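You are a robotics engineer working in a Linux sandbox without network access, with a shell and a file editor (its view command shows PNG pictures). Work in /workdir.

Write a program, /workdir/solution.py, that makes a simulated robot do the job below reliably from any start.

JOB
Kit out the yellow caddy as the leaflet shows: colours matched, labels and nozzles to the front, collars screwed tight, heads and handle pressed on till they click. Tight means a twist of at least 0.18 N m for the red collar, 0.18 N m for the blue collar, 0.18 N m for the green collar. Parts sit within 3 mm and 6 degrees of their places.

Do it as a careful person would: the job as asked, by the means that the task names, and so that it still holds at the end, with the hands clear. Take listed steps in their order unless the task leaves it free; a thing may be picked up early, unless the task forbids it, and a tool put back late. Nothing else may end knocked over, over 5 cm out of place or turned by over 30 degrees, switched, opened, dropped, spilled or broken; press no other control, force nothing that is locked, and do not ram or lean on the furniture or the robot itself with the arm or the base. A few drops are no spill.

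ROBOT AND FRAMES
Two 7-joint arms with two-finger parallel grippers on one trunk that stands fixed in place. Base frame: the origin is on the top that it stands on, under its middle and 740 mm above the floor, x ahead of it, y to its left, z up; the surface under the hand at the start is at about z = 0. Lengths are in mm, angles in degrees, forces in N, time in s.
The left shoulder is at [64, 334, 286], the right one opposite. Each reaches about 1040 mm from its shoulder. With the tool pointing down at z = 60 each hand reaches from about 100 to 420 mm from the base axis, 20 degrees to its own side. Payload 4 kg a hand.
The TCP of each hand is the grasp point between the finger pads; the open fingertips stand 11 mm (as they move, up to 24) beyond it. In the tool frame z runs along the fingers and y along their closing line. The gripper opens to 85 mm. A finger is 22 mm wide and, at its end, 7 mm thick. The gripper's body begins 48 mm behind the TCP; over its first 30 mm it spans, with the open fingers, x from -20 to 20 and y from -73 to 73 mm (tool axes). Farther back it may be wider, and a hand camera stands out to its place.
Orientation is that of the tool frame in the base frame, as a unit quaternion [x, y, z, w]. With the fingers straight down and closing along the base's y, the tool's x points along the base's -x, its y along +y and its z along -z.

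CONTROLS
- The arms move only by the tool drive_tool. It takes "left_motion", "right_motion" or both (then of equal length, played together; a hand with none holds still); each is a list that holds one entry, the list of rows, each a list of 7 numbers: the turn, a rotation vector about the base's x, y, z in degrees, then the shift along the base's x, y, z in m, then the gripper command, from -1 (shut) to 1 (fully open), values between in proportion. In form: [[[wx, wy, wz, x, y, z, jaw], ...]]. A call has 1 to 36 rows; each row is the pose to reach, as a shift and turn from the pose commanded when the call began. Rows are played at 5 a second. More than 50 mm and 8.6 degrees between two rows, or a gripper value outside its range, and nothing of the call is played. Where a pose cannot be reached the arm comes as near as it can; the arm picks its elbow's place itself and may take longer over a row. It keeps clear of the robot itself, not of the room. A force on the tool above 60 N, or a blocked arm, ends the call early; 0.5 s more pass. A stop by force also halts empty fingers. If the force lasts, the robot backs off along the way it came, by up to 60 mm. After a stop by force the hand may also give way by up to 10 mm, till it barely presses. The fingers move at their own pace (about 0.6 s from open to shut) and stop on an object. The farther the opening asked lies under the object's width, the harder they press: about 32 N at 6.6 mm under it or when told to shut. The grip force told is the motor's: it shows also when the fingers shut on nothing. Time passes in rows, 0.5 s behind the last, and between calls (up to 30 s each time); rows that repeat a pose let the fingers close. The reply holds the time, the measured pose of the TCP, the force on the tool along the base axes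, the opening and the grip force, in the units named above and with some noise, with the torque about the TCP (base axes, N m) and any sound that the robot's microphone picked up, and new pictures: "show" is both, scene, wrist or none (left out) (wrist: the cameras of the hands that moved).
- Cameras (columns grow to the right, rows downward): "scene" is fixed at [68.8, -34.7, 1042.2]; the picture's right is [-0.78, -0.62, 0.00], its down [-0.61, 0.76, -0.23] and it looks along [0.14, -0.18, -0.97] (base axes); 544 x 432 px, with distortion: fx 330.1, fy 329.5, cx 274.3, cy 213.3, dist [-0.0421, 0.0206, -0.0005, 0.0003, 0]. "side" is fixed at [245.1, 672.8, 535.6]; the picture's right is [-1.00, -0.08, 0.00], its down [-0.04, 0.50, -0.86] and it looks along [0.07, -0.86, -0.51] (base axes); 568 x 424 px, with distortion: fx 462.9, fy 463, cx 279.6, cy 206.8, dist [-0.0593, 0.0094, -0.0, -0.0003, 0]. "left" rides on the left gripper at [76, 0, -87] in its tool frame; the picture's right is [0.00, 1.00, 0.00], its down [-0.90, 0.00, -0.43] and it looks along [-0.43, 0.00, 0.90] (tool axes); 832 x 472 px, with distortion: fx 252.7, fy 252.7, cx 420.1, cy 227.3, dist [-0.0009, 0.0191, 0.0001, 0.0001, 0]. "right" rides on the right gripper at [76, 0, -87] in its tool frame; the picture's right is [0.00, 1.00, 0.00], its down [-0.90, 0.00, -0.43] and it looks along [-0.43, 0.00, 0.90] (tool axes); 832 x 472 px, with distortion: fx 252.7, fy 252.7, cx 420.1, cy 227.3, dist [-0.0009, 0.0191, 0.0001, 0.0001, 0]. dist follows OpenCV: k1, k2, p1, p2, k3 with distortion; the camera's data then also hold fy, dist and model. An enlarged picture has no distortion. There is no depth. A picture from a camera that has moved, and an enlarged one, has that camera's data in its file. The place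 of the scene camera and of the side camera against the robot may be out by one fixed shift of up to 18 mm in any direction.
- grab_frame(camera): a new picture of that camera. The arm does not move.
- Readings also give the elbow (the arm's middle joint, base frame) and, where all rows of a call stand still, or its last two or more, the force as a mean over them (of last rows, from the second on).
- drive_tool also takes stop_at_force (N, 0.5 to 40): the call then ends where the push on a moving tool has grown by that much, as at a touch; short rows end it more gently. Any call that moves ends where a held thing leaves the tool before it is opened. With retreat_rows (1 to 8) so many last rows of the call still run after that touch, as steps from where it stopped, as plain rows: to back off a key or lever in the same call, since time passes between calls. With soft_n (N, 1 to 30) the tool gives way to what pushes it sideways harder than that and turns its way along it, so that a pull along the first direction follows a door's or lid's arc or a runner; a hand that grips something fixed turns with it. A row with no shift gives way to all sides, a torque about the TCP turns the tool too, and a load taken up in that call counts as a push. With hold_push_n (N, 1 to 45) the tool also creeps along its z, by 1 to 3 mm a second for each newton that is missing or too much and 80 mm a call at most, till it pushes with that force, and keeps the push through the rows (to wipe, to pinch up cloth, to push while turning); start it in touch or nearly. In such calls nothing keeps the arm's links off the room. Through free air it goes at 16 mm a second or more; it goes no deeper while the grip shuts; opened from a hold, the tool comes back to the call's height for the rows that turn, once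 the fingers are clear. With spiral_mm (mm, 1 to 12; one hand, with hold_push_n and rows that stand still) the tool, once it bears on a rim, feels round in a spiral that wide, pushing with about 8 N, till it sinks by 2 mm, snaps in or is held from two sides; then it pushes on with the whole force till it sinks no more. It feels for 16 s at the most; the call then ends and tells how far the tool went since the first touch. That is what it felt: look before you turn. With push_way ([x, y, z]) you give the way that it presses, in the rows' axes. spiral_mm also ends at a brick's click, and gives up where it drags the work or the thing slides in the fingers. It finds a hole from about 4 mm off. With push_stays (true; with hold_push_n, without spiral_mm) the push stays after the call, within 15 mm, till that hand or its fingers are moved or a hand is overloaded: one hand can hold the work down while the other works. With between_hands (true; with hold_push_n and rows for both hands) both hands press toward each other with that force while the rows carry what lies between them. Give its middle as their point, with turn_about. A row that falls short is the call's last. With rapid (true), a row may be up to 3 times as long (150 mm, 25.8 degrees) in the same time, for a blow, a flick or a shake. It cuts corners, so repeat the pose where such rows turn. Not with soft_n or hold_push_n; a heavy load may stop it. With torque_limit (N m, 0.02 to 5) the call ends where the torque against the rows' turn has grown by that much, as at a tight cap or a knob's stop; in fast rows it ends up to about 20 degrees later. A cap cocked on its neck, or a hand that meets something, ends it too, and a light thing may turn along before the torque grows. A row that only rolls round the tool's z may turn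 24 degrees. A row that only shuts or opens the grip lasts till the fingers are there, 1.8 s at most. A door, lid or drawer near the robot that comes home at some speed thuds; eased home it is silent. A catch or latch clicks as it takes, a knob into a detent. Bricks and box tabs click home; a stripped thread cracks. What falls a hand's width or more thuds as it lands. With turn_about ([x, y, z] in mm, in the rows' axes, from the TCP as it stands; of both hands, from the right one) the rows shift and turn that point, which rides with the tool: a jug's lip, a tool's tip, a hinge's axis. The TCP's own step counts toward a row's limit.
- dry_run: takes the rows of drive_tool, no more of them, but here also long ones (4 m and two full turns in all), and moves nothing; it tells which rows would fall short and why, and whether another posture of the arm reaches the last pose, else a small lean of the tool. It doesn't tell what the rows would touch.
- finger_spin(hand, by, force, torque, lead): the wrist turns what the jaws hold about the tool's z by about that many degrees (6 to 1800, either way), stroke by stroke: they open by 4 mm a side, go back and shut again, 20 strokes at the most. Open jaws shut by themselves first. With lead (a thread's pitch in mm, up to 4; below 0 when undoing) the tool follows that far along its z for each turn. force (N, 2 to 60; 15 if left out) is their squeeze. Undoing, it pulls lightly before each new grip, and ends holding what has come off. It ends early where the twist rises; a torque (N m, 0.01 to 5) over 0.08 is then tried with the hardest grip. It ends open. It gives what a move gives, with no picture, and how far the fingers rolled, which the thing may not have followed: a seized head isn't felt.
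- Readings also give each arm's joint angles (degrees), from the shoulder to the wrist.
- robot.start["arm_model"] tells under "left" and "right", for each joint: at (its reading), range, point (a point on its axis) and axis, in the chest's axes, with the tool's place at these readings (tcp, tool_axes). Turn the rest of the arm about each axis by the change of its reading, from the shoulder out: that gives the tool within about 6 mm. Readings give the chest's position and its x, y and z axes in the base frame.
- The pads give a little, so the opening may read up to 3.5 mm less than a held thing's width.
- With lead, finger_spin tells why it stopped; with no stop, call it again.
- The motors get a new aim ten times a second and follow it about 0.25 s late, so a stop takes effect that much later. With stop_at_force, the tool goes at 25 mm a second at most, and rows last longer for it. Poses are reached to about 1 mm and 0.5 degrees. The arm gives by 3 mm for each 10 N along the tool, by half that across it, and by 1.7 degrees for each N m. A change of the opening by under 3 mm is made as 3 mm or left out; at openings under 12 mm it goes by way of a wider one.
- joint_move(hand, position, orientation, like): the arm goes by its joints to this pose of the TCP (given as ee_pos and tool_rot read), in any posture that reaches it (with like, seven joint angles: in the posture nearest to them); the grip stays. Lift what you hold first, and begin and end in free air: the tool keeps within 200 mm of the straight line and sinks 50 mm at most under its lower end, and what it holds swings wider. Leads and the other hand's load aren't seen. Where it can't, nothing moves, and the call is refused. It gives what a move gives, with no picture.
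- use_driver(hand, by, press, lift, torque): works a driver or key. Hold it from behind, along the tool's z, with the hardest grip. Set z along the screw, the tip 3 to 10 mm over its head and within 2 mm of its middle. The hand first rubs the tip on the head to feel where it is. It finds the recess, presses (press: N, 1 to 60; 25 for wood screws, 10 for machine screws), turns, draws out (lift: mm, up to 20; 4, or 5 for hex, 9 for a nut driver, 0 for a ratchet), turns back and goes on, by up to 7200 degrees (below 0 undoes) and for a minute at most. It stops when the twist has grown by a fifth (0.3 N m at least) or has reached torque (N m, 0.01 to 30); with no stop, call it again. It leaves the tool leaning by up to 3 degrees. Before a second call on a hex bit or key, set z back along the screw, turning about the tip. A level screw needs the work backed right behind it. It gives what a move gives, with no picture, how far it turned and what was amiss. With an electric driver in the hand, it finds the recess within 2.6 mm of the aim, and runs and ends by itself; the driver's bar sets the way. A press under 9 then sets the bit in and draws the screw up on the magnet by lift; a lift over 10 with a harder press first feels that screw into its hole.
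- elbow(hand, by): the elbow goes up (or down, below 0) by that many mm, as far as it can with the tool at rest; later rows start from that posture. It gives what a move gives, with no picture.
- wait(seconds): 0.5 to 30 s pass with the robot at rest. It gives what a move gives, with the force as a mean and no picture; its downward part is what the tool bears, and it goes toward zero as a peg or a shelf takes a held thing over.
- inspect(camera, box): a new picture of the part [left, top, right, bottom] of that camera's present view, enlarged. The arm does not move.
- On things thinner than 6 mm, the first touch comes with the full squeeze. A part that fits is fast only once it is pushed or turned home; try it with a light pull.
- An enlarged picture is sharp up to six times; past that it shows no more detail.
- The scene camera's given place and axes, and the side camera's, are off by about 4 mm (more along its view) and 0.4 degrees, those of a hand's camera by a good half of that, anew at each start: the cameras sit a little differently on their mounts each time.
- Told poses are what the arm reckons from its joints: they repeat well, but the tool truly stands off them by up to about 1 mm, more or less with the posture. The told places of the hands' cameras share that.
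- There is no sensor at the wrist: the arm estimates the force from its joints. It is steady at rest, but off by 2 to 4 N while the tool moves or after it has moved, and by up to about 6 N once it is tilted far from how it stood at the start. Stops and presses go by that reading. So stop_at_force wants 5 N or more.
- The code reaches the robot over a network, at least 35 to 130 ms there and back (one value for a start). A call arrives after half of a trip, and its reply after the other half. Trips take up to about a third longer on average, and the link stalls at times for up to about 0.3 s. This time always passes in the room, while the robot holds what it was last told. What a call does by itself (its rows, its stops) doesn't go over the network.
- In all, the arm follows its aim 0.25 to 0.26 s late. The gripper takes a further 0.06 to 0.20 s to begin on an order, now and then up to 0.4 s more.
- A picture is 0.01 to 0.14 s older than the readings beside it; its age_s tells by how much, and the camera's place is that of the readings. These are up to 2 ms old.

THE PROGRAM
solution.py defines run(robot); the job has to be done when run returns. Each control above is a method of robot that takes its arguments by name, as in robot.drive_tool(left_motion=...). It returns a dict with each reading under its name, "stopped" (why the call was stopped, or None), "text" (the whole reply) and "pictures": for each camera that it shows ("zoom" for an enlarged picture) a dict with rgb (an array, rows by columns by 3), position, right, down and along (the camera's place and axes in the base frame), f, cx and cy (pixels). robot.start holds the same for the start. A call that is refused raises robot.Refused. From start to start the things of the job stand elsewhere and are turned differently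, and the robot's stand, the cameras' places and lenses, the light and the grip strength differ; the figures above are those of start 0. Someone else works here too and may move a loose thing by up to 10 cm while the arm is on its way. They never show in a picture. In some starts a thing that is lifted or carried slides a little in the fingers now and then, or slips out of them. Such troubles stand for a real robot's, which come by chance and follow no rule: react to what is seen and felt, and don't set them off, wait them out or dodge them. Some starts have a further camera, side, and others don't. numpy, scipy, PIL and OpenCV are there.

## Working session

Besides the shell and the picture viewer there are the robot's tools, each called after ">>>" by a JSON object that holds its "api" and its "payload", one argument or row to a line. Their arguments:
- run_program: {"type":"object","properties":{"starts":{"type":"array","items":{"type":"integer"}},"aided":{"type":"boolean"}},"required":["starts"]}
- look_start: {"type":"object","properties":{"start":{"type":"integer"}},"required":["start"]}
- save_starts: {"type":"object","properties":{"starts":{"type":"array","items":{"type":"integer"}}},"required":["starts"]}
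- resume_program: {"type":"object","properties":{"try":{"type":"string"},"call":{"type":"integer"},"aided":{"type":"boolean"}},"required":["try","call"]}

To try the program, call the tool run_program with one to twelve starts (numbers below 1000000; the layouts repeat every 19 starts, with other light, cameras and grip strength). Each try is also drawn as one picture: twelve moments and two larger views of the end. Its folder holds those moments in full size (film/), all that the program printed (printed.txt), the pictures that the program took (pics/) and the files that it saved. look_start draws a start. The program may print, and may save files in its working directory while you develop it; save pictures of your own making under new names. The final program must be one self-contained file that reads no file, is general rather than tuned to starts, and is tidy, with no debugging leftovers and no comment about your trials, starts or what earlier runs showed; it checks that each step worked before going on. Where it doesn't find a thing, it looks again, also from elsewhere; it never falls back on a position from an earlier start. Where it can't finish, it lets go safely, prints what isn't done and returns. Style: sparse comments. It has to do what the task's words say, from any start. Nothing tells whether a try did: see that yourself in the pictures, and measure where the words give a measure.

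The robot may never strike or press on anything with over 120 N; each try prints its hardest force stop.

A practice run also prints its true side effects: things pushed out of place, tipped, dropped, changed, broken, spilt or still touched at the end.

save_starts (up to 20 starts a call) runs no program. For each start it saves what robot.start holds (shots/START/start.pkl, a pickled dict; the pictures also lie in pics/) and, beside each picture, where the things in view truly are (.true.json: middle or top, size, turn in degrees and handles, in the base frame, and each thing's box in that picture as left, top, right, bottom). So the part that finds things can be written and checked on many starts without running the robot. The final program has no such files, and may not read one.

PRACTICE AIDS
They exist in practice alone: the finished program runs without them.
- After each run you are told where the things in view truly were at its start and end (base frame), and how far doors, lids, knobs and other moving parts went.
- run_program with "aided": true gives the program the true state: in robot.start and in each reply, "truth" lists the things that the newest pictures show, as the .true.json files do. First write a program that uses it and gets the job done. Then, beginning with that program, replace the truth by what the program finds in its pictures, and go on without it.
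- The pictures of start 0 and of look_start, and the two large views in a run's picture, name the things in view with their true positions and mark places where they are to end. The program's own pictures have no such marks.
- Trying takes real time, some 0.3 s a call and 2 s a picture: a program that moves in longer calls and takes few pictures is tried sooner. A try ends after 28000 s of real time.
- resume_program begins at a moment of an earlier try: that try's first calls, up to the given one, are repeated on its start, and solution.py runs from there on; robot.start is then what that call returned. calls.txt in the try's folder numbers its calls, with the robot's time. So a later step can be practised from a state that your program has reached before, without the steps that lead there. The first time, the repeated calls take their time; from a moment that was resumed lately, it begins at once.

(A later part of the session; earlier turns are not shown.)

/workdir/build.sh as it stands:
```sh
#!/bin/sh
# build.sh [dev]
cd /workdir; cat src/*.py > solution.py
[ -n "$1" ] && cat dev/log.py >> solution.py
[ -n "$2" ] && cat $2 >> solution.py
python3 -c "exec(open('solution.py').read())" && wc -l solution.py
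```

```bash
cd /workdir; cat src/55_job.py; cat dev/log.py
```

```text
# ---------------------------------------------------------------- the job

STEPS = (BOTTLE,), (TUBE,), (COLLAR,), (HEAD,), (BRUSH, PUMICE), (HANDLE,)
# Heights above its seat at which a part meets what takes it, has surely gone in, and rests before it is made fast.
MOUTH = {BOTTLE: 31, TUBE: 128, COLLAR: 46, HEAD: 25, BRUSH: 33, PUMICE: 33, HANDLE: 45}
INSIDE = {BOTTLE: 20, TUBE: 17, COLLAR: 13, HEAD: 20.5, BRUSH: 22, PUMICE: 22, HANDLE: 28}
LOOSE = {COLLAR: 8, HEAD: 16, HANDLE: 10}
TWIST = 0.3
# Offsets to try in three rounds. Most lie along the jaws' faces, where a part's place in them is least sure.
PROBES = ([(0, 0)], [(0, 0), (-2.2, 0), (2.2, 0), (0, -2), (0, 2)],
          [(-4.4, 0), (4.4, 0), (-2.6, -2.2), (2.6, -2.2), (-2.6, 2.2), (2.6, 2.2), (-6.6, 0), (6.6, 0)])
IN_HAND, SLIPPED = np.array([[0.2, 0.5, 0.2, 2, 0.7, 2], [0.3, 0.5, 1.5, 2, 4, 2]])
IN_SEAT = np.array([0.4, 0.4, 4, 0.3, 0.3, 6])


class Job(Lookout):

    def __init__(self, robot):
        super().__init__(robot)
        self.origin = self.first_hold = None

    def take(self, thing, direct):
        """Grasps a thing. Gives the hand, and where to set the thing down if it doesn't go straight to its seat."""
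        for _ in range(6):
            self.find(thing)
            self.find_label(thing)
            ready = direct and (thing.kind is not BOTTLE or thing.label_seen)
            hand, number, tool, stop = self.bench.transfer(thing, self.goal(thing), ready)
            local, width, opening, _ = (column[number] for column in grasps(thing.kind))
            planned, hover, views = thing.pose, tool @ shift(z=-HOVER), []
            if gap(hand.pose, hover)[0] > 80:
                self.travel(hand, self.bench.vantage(hand, hover))
                hand.grip(WIDEST)
                views.append(hand.snap(thing.middle, 200))
                if self.glance(hand, views):
                    continue
            self.travel(hand, hover)
            hand.grip(WIDEST)
            close = [hand.snap(apply(tool, 25 * EZ), 50 + min(thing.kind.mesh.radius, 80) / 2)]
            if lean(thing.pose[:3, 2]) > 5:
                self.confirm(thing, views + close, FREE / 3)
            if not (self.inspect if thing.aboard else self.confirm)(thing, close):
                thing.lose()
                continue
            if max(gap(planned, thing.pose)) > 5:
                continue
            tool = thing.pose @ inverse(planned) @ tool
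            thing.tried.append((hand, tool))
            hand.grip(opening)
            hand.settle(tool @ shift(z=-HOVER), 1.5)
            if not hand.feel(tool, 12) and gap(hand.pose, tool)[0] < 4:
                hand.settle(tool, 1)
                hand.grip(0)
                if abs(hand.width - width) < 2.5 + width / 20:
                    # The jaws square the part up, so only errors along their faces remain.
                    error = difference(np.eye(4), inverse(hand.pose) @ tool) * [1, 0, 1, 0, 1, 0]
                    hand.held, hand.hold = thing, nudged(np.eye(4), error) @ inverse(local)
                    self.origin = thing.pose = hand.pose @ hand.hold
                    self.first_hold = hand.hold
                    return hand, stop
                hand.grip(opening)
            self.back_off(hand)
        raise Trouble(f"the {thing.name} could not be taken")

    @staticmethod
    def back_off(hand):
        hand.follow(line(hand.pose, hand.pose @ shift(z=-HOVER), 12))

    def let_go(self, hand):
        hand.held = None
        hand.grip(hand.width + 12)
        self.back_off(hand)

    @staticmethod
    def lift(hand):
        hand.held.aboard = False
        hand.follow(line(hand.pose, shift(z=MOUTH[hand.held.kind] + 20) @ hand.pose, 12))

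    def check_hold(self, hand, view):
        """Sees how the thing lies in the fingers now: it may have slid down or swung about the closing line."""
        thing, pads, taken = hand.held, view.tool @ shift(z=10), view.tool @ self.first_hold
        ups = unit(np.array([EZ, taken[:3, :3] @ self.origin[2, :3]]) @ pads[:3, :3] * [1, 0, 1])

        def tried(slide, tilt, play):
            guess = thing.moved(pads @ shift(*slide) @ turn(EY, tilt) @ inverse(pads) @ taken)
            match = fitted(guess, [view], [], play, pads, (2, 1.2, 0.7, 0.4))
            change = difference(np.eye(4), inverse(pads) @ match.pose @ inverse(taken) @ pads)
            odds = 1 if play is IN_HAND else 0.87 - (change[4] / 60) ** 2 - max((ups @ change[:3]).min(), 0) / 15
            return odds * support(match, [view], [], ways=pads[:3, ::2].T), match

        slides = [-length * up for up in ups[:1 + (ups[0] @ ups[1] < 0.9)] for length in (0, 4, 8, 12, 17)]
        slips = [tried(slide, tilt, SLIPPED) for slide in slides for tilt in (0, -4, 4, -9, 9, -16, 16, -26, 26)]
        score, match = first([tried(slides[0], 0, IN_HAND), *slips], 1)[0]
        if score > 0.8 * SURE:
            hand.hold, thing.pose = inverse(view.tool) @ match.pose, match.pose

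    def line_up(self, hand, place, height):
        """Brings the held thing over its seat, or over another place. Gives the thing's pose there."""
        thing, sure = hand.held, place is not None
        for _ in range(4):
            goal = self.goal(thing) if place is None else place
            cost, spin = self.bench.landing(hand, goal)
            if cost >= NEVER + 300 and place is None:
                raise Trouble(f"the {thing.name} lies badly in the fingers")
            self.travel(hand, shift(z=height) @ goal @ spin @ inverse(hand.hold))
            views = [hand.snap(apply(hand.pose, 35 * EZ), 55)]
            self.check_hold(hand, views[0])
            if place is None:
                views.append(hand.snap(goal[:3, 3] * [1, 1, 0.5], 130))
                sure |= self.confirm(self.caddy, views)
                goal = self.goal(thing)
                if thing.base is not self.caddy and self.confirm(thing.base, views, SLIDING / 10):
                    goal[:2, 3], sure = thing.base.pose[:2, 3], True
            if not sure:
                self.find(self.caddy, again=True)
                sure = True
            elif max(gap(hand.pose, shift(z=height) @ goal @ spin @ inverse(hand.hold))) < 5:
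                return goal @ spin
        raise Trouble(f"the {thing.name} could not be lined up")

    def lower(self, hand, place=None):
        """Lowers the held thing till it rests on its seat, or at another place."""
        thing = hand.held
        mouth = MOUTH[thing.kind] * (place is None or place[2, 2] > 0.9)
        loose = LOOSE.get(thing.kind, 0) * (place is None)
        inside = INSIDE[thing.kind] if place is None else 15
        for attempt, offsets in enumerate(PROBES[:3 if place is None else 2]):
            goal = self.line_up(hand, place, mouth + 28 + 10 * attempt)
            tool = goal @ inverse(hand.hold)
            for offset in offsets:
                aim = shift(*turn(EZ, tipping(tool)[1])[:2, :2] @ offset) @ tool
                hand.settle(shift(z=mouth + 8) @ aim)
                hand.feel(shift(z=loose - 7) @ aim, 7, 2.5 if thing.kind is HEAD else 5)
                if hand.pose[2, 3] < tool[2, 3] + inside:
                    hand.hold = inverse(aim) @ goal
                    return self.note(thing, shift(z=loose) @ goal)
                hand.play([shift(z=5) @ hand.pose])
            hand.follow(line(hand.pose, raised(hand.pose, tool[2, 3] + mouth + 28), 10))
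        raise Trouble(f"the {thing.name} does not go in")

    def screw(self, hand):
        collar, hand.held = hand.held, None
        if collar.fast:
            # It went tight above its seat: back it off so that the thread takes anew.
            hand.read(self.robot.finger_spin(hand=hand.side, by=-400, force=30, torque=1.5 * TWIST, lead=-4))
        for _ in range(2):
            reply = hand.read(self.robot.finger_spin(hand=hand.side, by=1200, force=20, torque=TWIST, lead=4))
            if reply["stopped"]:
                break
        hand.jaw, collar.pose, collar.fast = hand.width, self.goal(collar), "torque asked" in (reply["stopped"] or "")
        self.back_off(hand)

    def press(self, hand):
        """Presses a part home as it is held, and where that is not enough, with the shut fingertips."""
        thing = hand.held
        thing.fast = hand.push(25) or thing.fast
        self.let_go(hand)
        if not thing.fast and lean(-hand.pose[:3, 2]) < 25:
            hand.grip(0)
            top = apply(self.goal(thing), thing.kind.mesh.high * EZ)
            tool = shift(*top - apply(hand.pose, fingertip(0) * EZ)) @ hand.pose
            hand.settle(shift(z=30) @ tool, 1)
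            hand.feel(shift(z=-4) @ tool, 7)
            thing.fast = hand.push(45) or hand.pose[2, 3] < tool[2, 3] + 2
            self.back_off(hand)

    def sits_right(self, thing):
        return any(distance < 3 and (angle < 5 or thing.kind.round and lean(thing.pose[:3, 2]) < 5)
                   for goal in likenesses(thing.kind, self.goal(thing)) for distance, angle in [gap(thing.pose, goal)])

    def inspect(self, thing, views):
        """Measures how a part sits in the caddy. Tells whether it is seen there."""
        others, goal = self.bench.others(thing), self.goal(thing)
        yaw = heading((inverse(goal) @ thing.pose)[:, 0])
        guesses = [thing.moved(goal @ upright(0, 0, z, yaw)) for z in sorted({0, 5, LOOSE.get(thing.kind, 0)})]
        matches = [fitted(guess, views, others, IN_SEAT, goal, (2.5, 1.5, 0.8, 0.5)) for guess in guesses]
        score, match = first([(support(match, views, others) - 0.01 * k, match) for k, match in enumerate(matches)], 1)[0]
        if score >= SURE:
            thing.pose = match.pose
        return score >= SURE

    def install(self, thing):
        """Brings a part to its seat, makes it fast and checks it, or gets it one grasp nearer to that."""
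        self.find(thing)
        self.find_label(thing)
        if not (thing.fast and self.sits_right(thing)):
            hand, stop = self.take(thing, True)
            if thing.aboard and thing.kind in LOOSE and stop is None:
                goal = shift(z=thing.pose[2, 3] - self.goal(thing)[2, 3]) @ self.goal(thing)
                hand.settle(min(likenesses(thing.kind, goal), key=lambda pose: gap(pose, thing.pose)[1]) @ inverse(hand.hold), 1.5)
            else:
                self.lift(hand)
                self.lower(hand, stop)
            most_tilt, most_off = {COLLAR: (3, 1.8), HEAD: (25, 99), HANDLE: (25, 99)}.get(thing.kind, (90, np.inf))
            off = np.hypot(*inverse(hand.hold)[:2, 3])
            if not thing.aboard or lean(-hand.pose[:3, 2]) > most_tilt or off > most_off:
                return self.let_go(hand)
            {COLLAR: self.screw, HEAD: self.press, HANDLE: self.press}.get(thing.kind, self.let_go)(hand)
            hand.grip(WIDEST)
            views = [hand.snap(apply(hand.pose, (HOVER + 30) * EZ), radius) for radius in (60, 130)]
            self.confirm(self.caddy, views)
            if not self.inspect(thing, views):
                return thing.lose()
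        thing.done = thing.fast and self.sits_right(thing)

    def make_room(self, thing):
        """Sets a thing aside where the finished sprayers would leave no room to take it."""
        self.find(thing)
        later = copy.copy(self.bench)
        later.things = [self.caddy, self.rack, *(part.moved(self.goal(part)) for part in self.of(BOTTLE, HEAD))]
        if min(later.grasp_costs(hand, thing, thing.pose)[0].min() for hand in self.hands) > 100:
            hand, stop = self.take(thing, False)
            self.lift(hand)
            self.lower(hand, stop)
            self.let_go(hand)

    def review(self, things):
        """Looks at the caddy from its front and checks some of its parts once more."""
        front = heading(-self.caddy.pose[:, 1])
        views = [view for aside in (25, -25) for view in self.look(self.caddy.middle + 70 * EZ, front + aside, 170)]
        if self.confirm(self.caddy, views):
            for thing in things:
                if self.inspect(thing, views):
                    self.read_label(thing, views)
                    thing.done = self.sits_right(thing)

    def put_down(self, hand):
        """Sets the held thing where it can rest; failing that, lowers it to the table just as it hangs."""
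        thing = hand.held
        places = [(self.bench.landing(hand, place)[0], place) for place in (self.origin, *self.bench.stops(thing))]
        for spot, yaw in itertools.product(self.bench.spots(thing), range(0, 360, 90)):
            pose = pointing_down(*spot, yaw) @ hand.hold
            pose[2, 3] -= apply(pose, thing.kind.hull)[:, 2].min()
            places.append((NEVER / 2 + self.bench.landing(hand, pose)[0], pose))
        places.sort(key=lambda pair: pair[0])
        for cost, place in places[:2] + [pair for pair in places if pair[0] >= NEVER / 2][:3]:
            if not hand.held or self.attempt(self.lower, hand, place):
                break
        if hand.held:
            self.let_go(hand)
            thing.lose()

    def recover(self):
        for hand in self.hands:
            if hand.held:
                self.attempt(self.let_go if hand.held.aboard else self.put_down, hand)

    def step(self, things):
        """Installs the parts of one step of the leaflet, the handiest first. Tells whether all are done."""
        tries = dict.fromkeys(things, 0)

        def rank(thing):
            return tries[thing], np.inf if toppled(thing) else np.linalg.norm(thing.middle - self.caddy.middle)

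        while pending := [thing for thing in things if not thing.done and tries[thing] < 7]:
            thing = min(pending, key=rank)
            tries[thing] += 1
            if not self.attempt(self.install, thing):
                self.recover()
                if thing.pose is not None and not thing.aboard and tries[thing] % 2:
                    thing.lose()
        return all(thing.done for thing in things)

    def work(self):
        self.survey()
        for kinds in STEPS:
            if TUBE in kinds:
                for thing in self.of(BRUSH, PUMICE):
                    if not self.attempt(self.make_room, thing):
                        self.recover()
            things = self.of(*kinds)
            if self.step(things) and kinds[0] in (BOTTLE, HEAD, HANDLE):
                self.attempt(self.review, things)
                self.step(things)
            if not all(thing.done for thing in things):
                return


def run(robot):
    job = Job(robot)
    try:
        job.attempt(job.work)
    finally:
        job.recover()
        for hand in job.hands:
            job.attempt(job.park, hand)
    left = [thing.name for thing in job.parts if not thing.done]
    print("Not done: " + ", ".join(left) if left else "The caddy is kitted out.")


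# ---- development only
import pickle, time, traceback, builtins
np.set_printoptions(precision=1, suppress=True, linewidth=200)
class Tap:
    def __init__(s, robot, save=True):
        s.r, s.start, s.Refused, s.truth, s.clock, s.n = robot, robot.start, robot.Refused, [], 0, 0
        s.f = open('replies.pkl', 'wb') if save else None
        s.put('start', {}, robot.start)
    def put(s, name, kw, r):
        if s.f:
            if isinstance(r, dict):
                r = {**r, 'pictures': {k: {**p, 'rgb': cv2.imencode('.png', np.ascontiguousarray(p['rgb']))[1]} for k, p in r['pictures'].items()}}
            pickle.dump((name, kw, r), s.f); s.f.flush()
    def __getattr__(s, name):
        def f(**kw):
            s.n += 1
            try: r = getattr(s.r, name)(**kw)
            except s.Refused as e:
                s.put(name, kw, str(e)); LOG('REFUSED', name, str(e)[:300]); raise
            s.put(name, kw, r); s.truth = r.get('truth') or s.truth; s.clock = r.get('clock', s.clock)
            opts = {k: v for k, v in kw.items() if k in ('stop_at_force', 'hold_push_n', 'spiral_mm', 'by', 'torque_limit')}
            if name == 'elbow': LOG('elbow', kw, r[kw['hand'] + '_joint angles'][2], r['stopped'])
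            elif opts or 'out of reach' in r['text'] or 'leant' in r['text'] or r['stopped'] or 'heard' in r['text']:
                h = kw.get('hand') or ('left' if 'left_motion' in kw else 'right')
                extra = [l[:260].replace('the force on the tool changed by as much as was asked; the commanded pose now lies on the row\'s line, as far along as the tool got', 'FORCE')
                         for l in r['text'].split('\n') if not l.startswith(("left_", "right_", "chest", "clock", "hardest", "stops so")) and "joints allow" not in l]
                LOG('.', name, opts, h, r.get(h + '_ee_pos'), 'F', r.get(h + '_force'), 'w', r.get(h + '_width'), extra)
            return r
        return f
LOGF = None; TAP = None; DEPTH = [0]
def LOG(*a):
    builtins.print('%4d %5.0f' % (TAP.n, TAP.clock), ' ' * DEPTH[0], *a, file=LOGF, flush=True)
def print(*a):
    LOG('!!', *a); builtins.print('%d:' % TAP.n, *(str(x)[:150] for x in a))
WORD = {CADDY: 'cleaning caddy', BOTTLE: 'sprayer bottle', TUBE: 'dip tube', COLLAR: ' collar', HEAD: 'trigger head', BRUSH: 'scrubbing', PUMICE: 'pumice', HANDLE: 'caddy handle'}
def ERR(t):
    if t.pose is None: return 'lost'
    c = t.middle
    T = [x for x in TAP.truth if WORD.get(t.kind, '?') in x['name'] and (t.colour not in COLOURS or x['name'].startswith(t.colour))]
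    out = 'at %s yaw %.0f lean %.1f' % (c, heading(t.pose[:, 0]), lean(t.pose[:3, 2]))
    if not T: return out
    x = min(T, key=lambda x: np.linalg.norm(c - x['centre']))
    return out + ' ERR %s %.1f (tilt %s)' % (c - x['centre'], wrap(heading(t.pose[:, 0]) - x['yaw'], 360 / (1 if t.kind is BOTTLE else t.kind.turns)) * (not t.kind.round), x['tilt'])
def POSE(p): return '(%.0f %.0f %.0f|%.0f %.0f)' % (*p[:3, 3], heading(p[:, 0]), lean(-p[:3, 2]))
LAST = [0]
_support = support
def support(*a, **k):
    LAST.append(_support(*a, **k)); return LAST[-1]
JOB = []; STATES = [None]
_init, _enlarge = Job.__init__, Hand.enlarge
def _i(s, r): JOB[:] = [s]; _init(s, r)
def _e(s, *a): v = _enlarge(s, *a); v.n = TAP.n; return v
Job.__init__, Hand.enlarge = _i, _e
def CODE(a):
    return [CODE(x) for x in a] if isinstance(a, (list, tuple)) else {'T': a.name} if isinstance(a, Thing) else {'H': a.side} if isinstance(a, Hand) else {'V': a.n} if isinstance(a, View) else a
def STATE(name, a):
    j = JOB[0]
    pickle.dump(dict(n=TAP.n, name=name, args=CODE(a), ground=j.bench.ground[ConvexHull(j.bench.ground).vertices] if len(j.bench.ground) > 4 else j.bench.ground, origin=getattr(j, 'origin', None), first_hold=getattr(j, 'first_hold', None),
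        things={t.name: {k: CODE(v) for k, v in vars(t).items() if k not in ('name', 'kind', 'colour', 'seat', 'base')} for t in j.bench.things},
        hands={h.side: {k: CODE(v) for k, v in vars(h).items() if k not in ('robot', 'linkage', 'picture')} for h in j.hands}), STATES[0]); STATES[0].flush()
def trace(cls, name, say):
    old = getattr(cls, name)
    def new(self, *a, **k):
        n = len(LAST); t0 = time.process_time(); h = a[0].hold if name == 'check_hold' else None
        if name == 'route' and self is not JOB[0].bench: return old(self, *a, **k)
        STATE(name, a); DEPTH[0] += 1
        try: r = old(self, *a, **k)
        finally: DEPTH[0] -= 1
        dt = time.process_time() - t0
        LOG(name, say(self, r, *a), *(['sup %.2f' % max(LAST[n:])] if LAST[n:] and name not in ('take', 'install', 'survey') else []),
            *([difference(np.eye(4), shift(z=-10) @ a[0].hold @ inverse(h) @ shift(z=10))] if h is not None else []), *(['cpu %.0f' % dt] if dt > 3 else []))
        return r
    setattr(cls, name, new)
for n in ('spot', 'confirm', 'inspect'): trace(Job, n, lambda s, r, t, *a: f'{t.name} {r} {ERR(t)}')
trace(Job, 'check_hold', lambda s, r, h, *a: f'{h.held.name} {ERR(h.held)}')
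trace(Job, 'glance', lambda s, r, *a: r)
trace(Job, 'survey', lambda s, r: ' '.join(str(difference(np.eye(4), h.mount).round(2).tolist()) for h in s.hands) + str([t.name for t in s.parts if t.label_seen]))
trace(Job, 'take', lambda s, r, t, *a: f'{t.name} w {r[0].width} q {r[0].joints}')
trace(Job, 'install', lambda s, r, t: f'======== {t.name} done={t.done}')
trace(Bench, 'transfer', lambda s, r, t, *a: f'{t.name} {r[0].side} {POSE(r[2])} w {grasps(t.kind)[1][r[1]]}/{grasps(t.kind)[2][r[1]]} c {grasps(t.kind)[3][r[1]]:.0f}' + (' stop ' + POSE(r[3]) if r[3] is not None else ''))
trace(Bench, 'route', lambda s, r, h, g: f'{h.side} {POSE(g)} cost {r[0]:.0f} z {r[1][[0,-1],2,3] if r[1] is not None else 0} q3 {h.joints[2]:.0f}')
trace(Hand, 'swing', lambda s, r, g: f'{s.side} {POSE(g)}')
_run = run
def run(robot, save=True, out='log.txt'):
    global LOGF, TAP
    STATES[0] = open(out.replace('.txt', '.pkl'), 'wb'); LOGF = open(out, 'w'); TAP = Tap(robot, save)
    try: _run(TAP)
    except Exception:
        LOG(traceback.format_exc()); raise
    LOG('end cpu', time.process_time())
```

```bash
cd /workdir; export OMP_NUM_THREADS=1 OPENBLAS_NUM_THREADS=1; ./build.sh dev; time (seq 0 18 | xargs -P2 -n5 python3 dev/fake.py full 2>&1 | tail -40)
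```

```text
1813 solution.py
5 12s n271 el4 sag67 y-355 q3 44 [] []
0 23s n345 el14 sag95 y-480 q3 41 [] []
6 14s n281 el6 sag69 y-450 q3 43 [] []
7 10s n268 el6 sag86 y-446 q3 56 [] []
1 17s n285 el7 sag90 y-337 q3 52 [] []
8 11s n270 el7 sag71 y-345 q3 37 [] []
2 14s n272 el2 sag73 y-444 q3 50 [] []
9 13s n271 el8 sag95 y-341 q3 36 [] []
3 15s n296 el4 sag123 y-462 q3 61 [] []
10 14s n288 el5 sag85 y-373 q3 42 [] []
4 11s n271 el5 sag88 y-334 q3 45 [] []
11 11s n259 el7 sag142 y-340 q3 50 [] []
12 11s n263 el8 sag111 y-345 q3 42 [] []
15 21s n307 el8 sag81 y-465 q3 55 [] []
13 12s n280 el5 sag121 y-437 q3 44 [] []
16 19s n318 el13 sag84 y-453 q3 46 [] []
14 13s n281 el6 sag69 y-395 q3 38 [] []
17 13s n273 el8 sag99 y-372 q3 62 [] []
18 14s n281 el4 sag65 y-426 q3 30 [] []
real	2m27.518s
user	4m19.181s
sys	0m5.729s
```

```bash
cd /workdir; cat dev/fake.py; cat tools/drops.sh tools/lg.sh
```

```text
# kinematic fake robot with perfect perception.  fake.py full S...   |   fake.py drop word seed0 seed1
exec(open('/workdir/dev/pl.py').read()); exec(open('/workdir/dev/kin2.py').read())
import builtins,os
V=os.environ.get('V')
class Fake:
    class Refused(Exception): pass
    def __init__(s,job,rng=None):
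        s.job,s.rng,s.n,s.notes,s.drop=job,rng,0,[],None; job.robot=s; s.q={}; s.sag=0; s.ymin=0; s.q3=0; s.el=0; s.takes=[]
        for h in job.hands: h.robot=s; s.q[h]=h.joints.copy(); h.width=85.
        s.true={t:t.pose for t in job.bench.things}; s.w={h:85. for h in job.hands}
    def reply(s,h,stopped=None):
        T,_,e=fk(h.linkage,s.q[h]); s.n+=1; k=h.side+'_'
        return {k+'ee_pos':T[:3,3],k+'tool_rot':Rotation.from_matrix(T[:3,:3]).as_quat(),k+'width':s.w[h],k+'joint angles':s.q[h],k+'elbow':e,'stopped':stopped,'text':'snap'}
    def drive_tool(s,**kw):
        h=s.job.left if 'left_motion' in kw else s.job.right; rows=kw[h.side+'_motion'][0]; P=fk(h.linkage,s.q[h])[0]; last=P; assert len(rows)<=36
        for r in rows:
            G=nudged(P,np.r_[np.array(r[3:6])*1000,r[:3]]); d,a=gap(last,G); last=G
            if d>50 or a>8.6: s.notes.append('REFUSED'); raise s.Refused('step')
        for r in rows:
            G=nudged(P,np.r_[np.array(r[3:6])*1000,r[:3]]); s.q[h]=reach(h.linkage,s.q[h],G); T,_,e=fk(h.linkage,s.q[h])
            sag=np.linalg.norm(h.linkage.elbows(h.linkage.joints(T[None]))-e); s.sag=max(s.sag,sag); s.ymin=min(s.ymin,e[1]); s.q3=max(s.q3,abs(s.q[h][2]))
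            if V=='2': builtins.print('     ',POSE(T),s.q[h].round(),round(sag))
            if max(gap(T,G))>6: s.notes.append('short '+h.side+POSE(G)+str(s.q[h].round())); break
        s.w[h]=(rows[-1][6]+1)/2*85
        if s.w[h]==0 and s.want: s.w[h]=s.want
        if V and len(rows)>2: builtins.print('   ',h.side,POSE(T),s.q[h].round(),round(sag))
        return s.reply(h)
    def elbow(s,hand,by): h=getattr(s.job,hand); s.q[h]=lift_elbow(h.linkage,s.q[h],by); s.el+=1; V and builtins.print('    elbow',s.q[h].round()); return s.reply(h)
    def joint_move(s,hand,like,position,orientation):
        h=getattr(s.job,hand); G=shift(*position); G[:3,:3]=Rotation.from_quat(orientation).as_matrix(); s.q[h]=reach(h.linkage,np.clip(like,h.linkage.low,h.linkage.high),G); return s.reply(h)
    def finger_spin(s,hand,**kw): return s.reply(getattr(s.job,hand),'torque asked')
def print(*a): FK.notes.append(' '.join(map(str,a)).replace('Setback: ','')); V and builtins.print('!!',*a)
Hand.enlarge=lambda s,*a:None
def _seen(s,t,*a): s.note(t,s.robot.true[t]); s.read_label(t,[]); return True
Job.spot=Job.confirm=_seen; Job.glance=Job.check_hold=lambda s,*a:False
def _ins(s,t,v): t.pose=s.robot.true[t]=shift(z=0 if t.fast else LOOSE[t.kind])@s.goal(t); return True
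Job.inspect=_ins
def _lab(s,b,v):
    if b.kind is BOTTLE and not toppled(b): b.label_seen=True
Job.read_label=_lab
_feel=Hand.feel
Hand.feel=lambda s,g,*a:_feel(s,shift(z=7*bool(s.held))@g,*a)
_lg=Job.let_go
def lg(s,h,*a):
    if h.held: s.robot.true[h.held]=h.held.pose
    return _lg(s,h,*a)
Job.let_go=lg
_tr=Bench.transfer
def tr(s,t,*a):
    if any('no room' in n for n in FK.notes): raise Trouble('no room')
    r=_tr(s,t,*a); FK.want=grasps(t.kind)[1][r[1]]
    x='%s%s w%.0f'%(r[0].side[0],POSE(r[2]),FK.want)+('' if r[3] is None else ' >(%.0f %.0f %.0f|%.0f)'%(*r[3][:3,3],lean(r[3][:3,2]))); FK.takes.append(x); V and builtins.print(t.name,x); return r
Bench.transfer=tr
def scatter(job,t,rng):
    a,b=t.middle[:2],job.goal(t)[:2,3]; u=rng.random()
    for k in range(5000):
        rests=t.kind.rests[(0 if t.kind is COLLAR else 1):]; rest=rests[rng.integers(len(rests))]; p=a+u*(b-a)+rng.normal(size=2)*(25+k/4)
        pose=upright(*p,0,rng.random()*360)@shift(*-apply(rest,t.kind.mesh.middle)[:2])@rest
        if any((np.abs(apply(inverse(o.pose),[*p,0]))<o.kind.mesh.high)[:2].all() for o in(job.caddy,job.rack)): pose=shift(z=8)@pose
        hull=apply(pose,np.vstack([t.kind.hull,t.kind.tinted[:,:3]]))
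        if hull[:,0].max()<480 and hull[:,0].min()>75 and hull[:,1].min()>job.bench.ground[:,1].min()-30 and np.hypot(hull[:,0]-60,abs(hull[:,1])-330).min()>50 and all(distances(apply(inverse(o.pose),hull),o.kind.solids).min()>-.3 for o in job.bench.others(t)): return pose
def dropcase(word,seed):
    rng=np.random.default_rng(seed); s=seed%19; names=[t.name for t in world(s)[0].parts if word in t.name]
    job,t=world(s,names[rng.integers(len(names))]); t.pose=scatter(job,t,rng); job.bench.widen(); park(job); return job,t
def summary(): return 'n%d el%d sag%.0f y%.0f q3 %.0f'%(FK.n,FK.el,FK.sag,FK.ymin,FK.q3)
if len(sys.argv)>1 and sys.argv[1]=='full':
    for s in map(int,sys.argv[2:]):
        job,_=world(s); FK=Fake(job); job.survey=lambda:0; t0=time.time(); job.work()
        builtins.print(s,'%.0fs'%(time.time()-t0),summary(),[t.name for t in job.parts if not t.done],FK.notes[:4],flush=True)
if len(sys.argv)>1 and sys.argv[1]=='drop':
    ok=[]
    for seed in range(int(sys.argv[3]),int(sys.argv[4])):
        job,t=dropcase(sys.argv[2],seed); FK=Fake(job); c=t.middle; job.step([t]); ok.append(t.done)
        if not t.done or FK.notes or len(FK.takes)>3: builtins.print(seed,t.name,c.round(),t.done,summary(),FK.takes[:3],list(dict.fromkeys(FK.notes))[:3],flush=True)
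    builtins.print(sys.argv[2],sum(ok),'of',len(ok))
#!/bin/sh
# drops.sh a b words...
a=$1; b=$2; shift; shift; rm -f /tmp/d_*.txt
for w in "$@"; do echo $w; done | xargs -P2 -I{} sh -c "python3 dev/fake.py drop {} $a $b > /tmp/d_{}.txt 2>&1"; cat /tmp/d_*.txt | sed 's/  */ /g; s/there is no room to take the/NOROOM/; s/, .no room.//; s/ n[0-9]* el[0-9]*//; s/ q3 [0-9]*//' | cut -c1-210
#!/bin/sh
# lg.sh run from to [grep -v pattern]
grep -v -E "${4:-route|glance False|confirm caddy True|swing}" /workdir/runs/$1/log.txt | sed 's/  */ /g; s/stopped in row//; s/drive_tool//; s/\[ /[/g; s/(tilt 0) //; s/stop_at_force/feel/' | awk -v a=$2 -v b=$3 '$1>=a && $1<=b' | cut -d' ' -f2,4- | cut -c1-200
```

>>> {"api": "run_program", "payload": {
  "starts": [38,43,53,42],
  "aided": true
}}

```text
start 38: the program ran to its end; ended at 1061 s after 546 calls; force stops 0; side effects: none; picture: runs/016_start38/film.png
truly, at the start (base frame, mm): cleaning caddy middle [288.0, -56.0, 29.0], turned -88.0 degrees; red-banded sprayer bottle middle [264.0, 165.0, 70.0], turned 107.0 degrees; dip tube middle [287.0, -316.0, 88.0], turned -59.0 degrees; blue-banded sprayer bottle middle [442.0, -36.0, 70.0], turned 81.0 degrees; dip tube middle [319.0, -371.0, 88.0], turned -59.0 degrees; green-banded sprayer bottle middle [128.0, 49.0, 70.0], turned 128.0 degrees; dip tube middle [352.0, -426.0, 88.0], turned -59.0 degrees; scrubbing brush middle [118.0, 258.0, 59.0], turned 175.0 degrees; pumice block middle [342.0, 180.0, 38.0], turned 169.0 degrees; red collar middle [192.0, -446.0, 19.0], turned -59.0 degrees; red trigger head middle [287.0, -464.0, 46.0], turned -59.0 degrees; blue collar middle [225.0, -501.0, 19.0], turned -59.0 degrees; blue trigger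 head middle [222.0, -354.0, 46.0], turned -59.0 degrees; green collar middle [159.0, -391.0, 19.0], turned -59.0 degrees; green trigger head middle [233.0, -398.0, 20.0], turned -104.0 degrees; caddy handle middle [389.0, -364.0, 125.0], turned -59.0 degrees
truly, at the end (base frame, mm): cleaning caddy middle [288.0, -56.0, 29.0], turned -88.0 degrees; red-banded sprayer bottle middle [247.0, 35.0, 82.0], turned -89.0 degrees; dip tube middle [246.0, 36.0, 103.0], turned -2.0 degrees; blue-banded sprayer bottle middle [250.0, -57.0, 82.0], turned -89.0 degrees; dip tube middle [251.0, -57.0, 103.0], turned 6.0 degrees; green-banded sprayer bottle middle [254.0, -150.0, 82.0], turned -88.0 degrees; dip tube middle [255.0, -150.0, 103.0], turned -1.0 degrees; scrubbing brush middle [325.0, 39.0, 71.0], turned -174.0 degrees; pumice block middle [333.0, -146.0, 50.0], turned 92.0 degrees; red collar middle [247.0, 35.0, 146.0], turned -104.0 degrees; red trigger head middle [236.0, 35.0, 169.0], turned -88.0 degrees; blue collar middle [250.0, -57.0, 146.0], turned 51.0 degrees; blue trigger head middle [240.0, -57.0, 169.0], turned -88.0 degrees; green collar middle [254.0, -150.0, 146.0], turned 4.0 degrees; green trigger head middle [245.0, -149.0, 170.0], turned -89.0 degrees; caddy handle middle [330.0, -55.0, 129.0], turned -88.0 degrees
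546: The caddy is kitted out.

start 43: the program ran to its end; ended at 960 s after 499 calls; force stops 0; side effects: none; picture: runs/016_start43/film.png
truly, at the start (base frame, mm): cleaning caddy middle [236.0, 173.0, 29.0], turned 90.0 degrees; red-banded sprayer bottle middle [412.0, 503.0, 70.0], turned 39.0 degrees; dip tube middle [377.0, -63.0, 88.0], turned -84.0 degrees; blue-banded sprayer bottle middle [33.0, 175.0, 70.0], turned -33.0 degrees; dip tube middle [384.0, -126.0, 88.0], turned -84.0 degrees; green-banded sprayer bottle middle [389.0, 297.0, 70.0], turned 158.0 degrees; dip tube middle [391.0, -190.0, 88.0], turned -84.0 degrees; scrubbing brush middle [290.0, 455.0, 59.0], turned 170.0 degrees; pumice block middle [223.0, 417.0, 38.0], turned -105.0 degrees; red collar middle [237.0, -143.0, 19.0], turned -84.0 degrees; red trigger head middle [316.0, -198.0, 46.0], turned -84.0 degrees; blue collar middle [244.0, -207.0, 19.0], turned -84.0 degrees; blue trigger head middle [302.0, -71.0, 46.0], turned -84.0 degrees; green collar middle [226.0, -61.0, 19.0], turned 176.0 degrees; green trigger head middle [309.0, -135.0, 46.0], turned -84.0 degrees; caddy handle middle [450.0, -149.0, 125.0], turned -84.0 degrees
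truly, at the end (base frame, mm): cleaning caddy middle [236.0, 173.0, 29.0], turned 90.0 degrees; red-banded sprayer bottle middle [274.0, 82.0, 82.0], turned 89.0 degrees; dip tube middle [275.0, 264.0, 103.0], turned -37.0 degrees; blue-banded sprayer bottle middle [275.0, 172.0, 82.0], turned 90.0 degrees; dip tube middle [274.0, 172.0, 103.0], turned -70.0 degrees; green-banded sprayer bottle middle [275.0, 264.0, 82.0], turned 90.0 degrees; dip tube middle [274.0, 81.0, 103.0], turned -41.0 degrees; scrubbing brush middle [194.0, 81.0, 71.0], turned 96.0 degrees; pumice block middle [195.0, 266.0, 50.0], turned -91.0 degrees; red collar middle [274.0, 82.0, 146.0], turned -155.0 degrees; red trigger head middle [284.0, 81.0, 170.0], turned 89.0 degrees; blue collar middle [275.0, 172.0, 146.0], turned -59.0 degrees; blue trigger head middle [285.0, 172.0, 169.0], turned 89.0 degrees; green collar middle [275.0, 264.0, 146.0], turned -94.0 degrees; green trigger head middle [285.0, 264.0, 170.0], turned 90.0 degrees; caddy handle middle [194.0, 173.0, 129.0], turned -90.0 degrees
499: The caddy is kitted out.

start 53: the program ran to its end; ended at 1004 s after 519 calls; force stops 0; side effects: none; picture: runs/016_start53/film.png
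truly, at the start (base frame, mm): cleaning caddy middle [292.0, -52.0, 29.0], turned -91.0 degrees; red-banded sprayer bottle middle [422.0, -13.0, 70.0], turned -110.0 degrees; dip tube middle [388.0, -304.0, 88.0], turned -93.0 degrees; blue-banded sprayer bottle middle [425.0, 309.0, 70.0], turned 12.0 degrees; dip tube middle [385.0, -368.0, 88.0], turned -93.0 degrees; green-banded sprayer bottle middle [421.0, 176.0, 70.0], turned -155.0 degrees; dip tube middle [381.0, -432.0, 88.0], turned -93.0 degrees; scrubbing brush middle [205.0, 254.0, 59.0], turned 97.0 degrees; pumice block middle [133.0, -97.0, 38.0], turned -120.0 degrees; red collar middle [219.0, -360.0, 19.0], turned 20.0 degrees; red trigger head middle [305.0, -428.0, 46.0], turned -93.0 degrees; blue collar middle [233.0, -423.0, 19.0], turned -93.0 degrees; blue trigger head middle [310.0, -271.0, 21.0], turned 87.0 degrees; green collar middle [241.0, -295.0, 19.0], turned -93.0 degrees; green trigger head middle [309.0, -364.0, 46.0], turned -93.0 degrees; caddy handle middle [446.0, -402.0, 125.0], turned -93.0 degrees
truly, at the end (base frame, mm): cleaning caddy middle [292.0, -52.0, 29.0], turned -91.0 degrees; red-banded sprayer bottle middle [256.0, 40.0, 82.0], turned -91.0 degrees; dip tube middle [256.0, 40.0, 103.0], turned -29.0 degrees; blue-banded sprayer bottle middle [254.0, -51.0, 82.0], turned -91.0 degrees; dip tube middle [254.0, -50.0, 103.0], turned -34.0 degrees; green-banded sprayer bottle middle [251.0, -143.0, 82.0], turned -91.0 degrees; dip tube middle [252.0, -142.0, 103.0], turned -27.0 degrees; scrubbing brush middle [336.0, 38.0, 71.0], turned 118.0 degrees; pumice block middle [331.0, -146.0, 50.0], turned 89.0 degrees; red collar middle [256.0, 40.0, 146.0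], turned 79.0 degrees; red trigger head middle [246.0, 40.0, 169.0], turned -92.0 degrees; blue collar middle [253.0, -51.0, 146.0], turned -36.0 degrees; blue trigger head middle [244.0, -50.0, 170.0], turned -91.0 degrees; green collar middle [251.0, -143.0, 146.0], turned -47.0 degrees; green trigger head middle [241.0, -142.0, 171.0], turned -91.0 degrees; caddy handle middle [334.0, -53.0, 129.0], turned -91.0 degrees
515: Setback: it found no way there; nothing moved
519: The caddy is kitted out.

start 42: the program ran to its end; ended at 912 s after 479 calls; force stops 0; side effects: none; picture: runs/016_start42/film.png
truly, at the start (base frame, mm): cleaning caddy middle [305.0, 132.0, 29.0], turned -91.0 degrees; red-banded sprayer bottle middle [476.0, 421.0, 70.0], turned -69.0 degrees; dip tube middle [331.0, -109.0, 88.0], turned -77.0 degrees; blue-banded sprayer bottle middle [464.0, 306.0, 70.0], turned -25.0 degrees; dip tube middle [346.0, -171.0, 88.0], turned -77.0 degrees; green-banded sprayer bottle middle [278.0, 505.0, 70.0], turned 27.0 degrees; dip tube middle [361.0, -234.0, 88.0], turned -77.0 degrees; scrubbing brush middle [307.0, 355.0, 59.0], turned -49.0 degrees; pumice block middle [165.0, 238.0, 38.0], turned 83.0 degrees; red collar middle [189.0, -199.0, 19.0], turned 90.0 degrees; red trigger head middle [287.0, -251.0, 46.0], turned -77.0 degrees; blue collar middle [217.0, -267.0, 19.0], turned -77.0 degrees; blue trigger head middle [258.0, -126.0, 46.0], turned -77.0 degrees; green collar middle [187.0, -143.0, 19.0], turned -77.0 degrees; green trigger head middle [272.0, -188.0, 46.0], turned -77.0 degrees; caddy handle middle [414.0, -186.0, 125.0], turned -77.0 degrees
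truly, at the end (base frame, mm): cleaning caddy middle [305.0, 132.0, 29.0], turned -91.0 degrees; red-banded sprayer bottle middle [268.0, 225.0, 82.0], turned -92.0 degrees; dip tube middle [267.0, 224.0, 103.0], turned -47.0 degrees; blue-banded sprayer bottle middle [267.0, 132.0, 82.0], turned -92.0 degrees; dip tube middle [265.0, 41.0, 103.0], turned -46.0 degrees; green-banded sprayer bottle middle [265.0, 40.0, 82.0], turned -94.0 degrees; dip tube middle [267.0, 132.0, 103.0], turned -22.0 degrees; scrubbing brush middle [347.0, 222.0, 71.0], turned -107.0 degrees; pumice block middle [345.0, 39.0, 50.0], turned 89.0 degrees; red collar middle [268.0, 225.0, 146.0], turned -168.0 degrees; red trigger head middle [258.0, 224.0, 169.0], turned -91.0 degrees; blue collar middle [267.0, 132.0, 146.0], turned -5.0 degrees; blue trigger head middle [257.0, 132.0, 169.0], turned -91.0 degrees; green collar middle [265.0, 40.0, 146.0], turned -133.0 degrees; green trigger head middle [255.0, 41.0, 170.0], turned -91.0 degrees; caddy handle middle [347.0, 131.0, 129.0], turned -91.0 degrees
122: Setback: the red dip tube slipped out
479: The caddy is kitted out.
```

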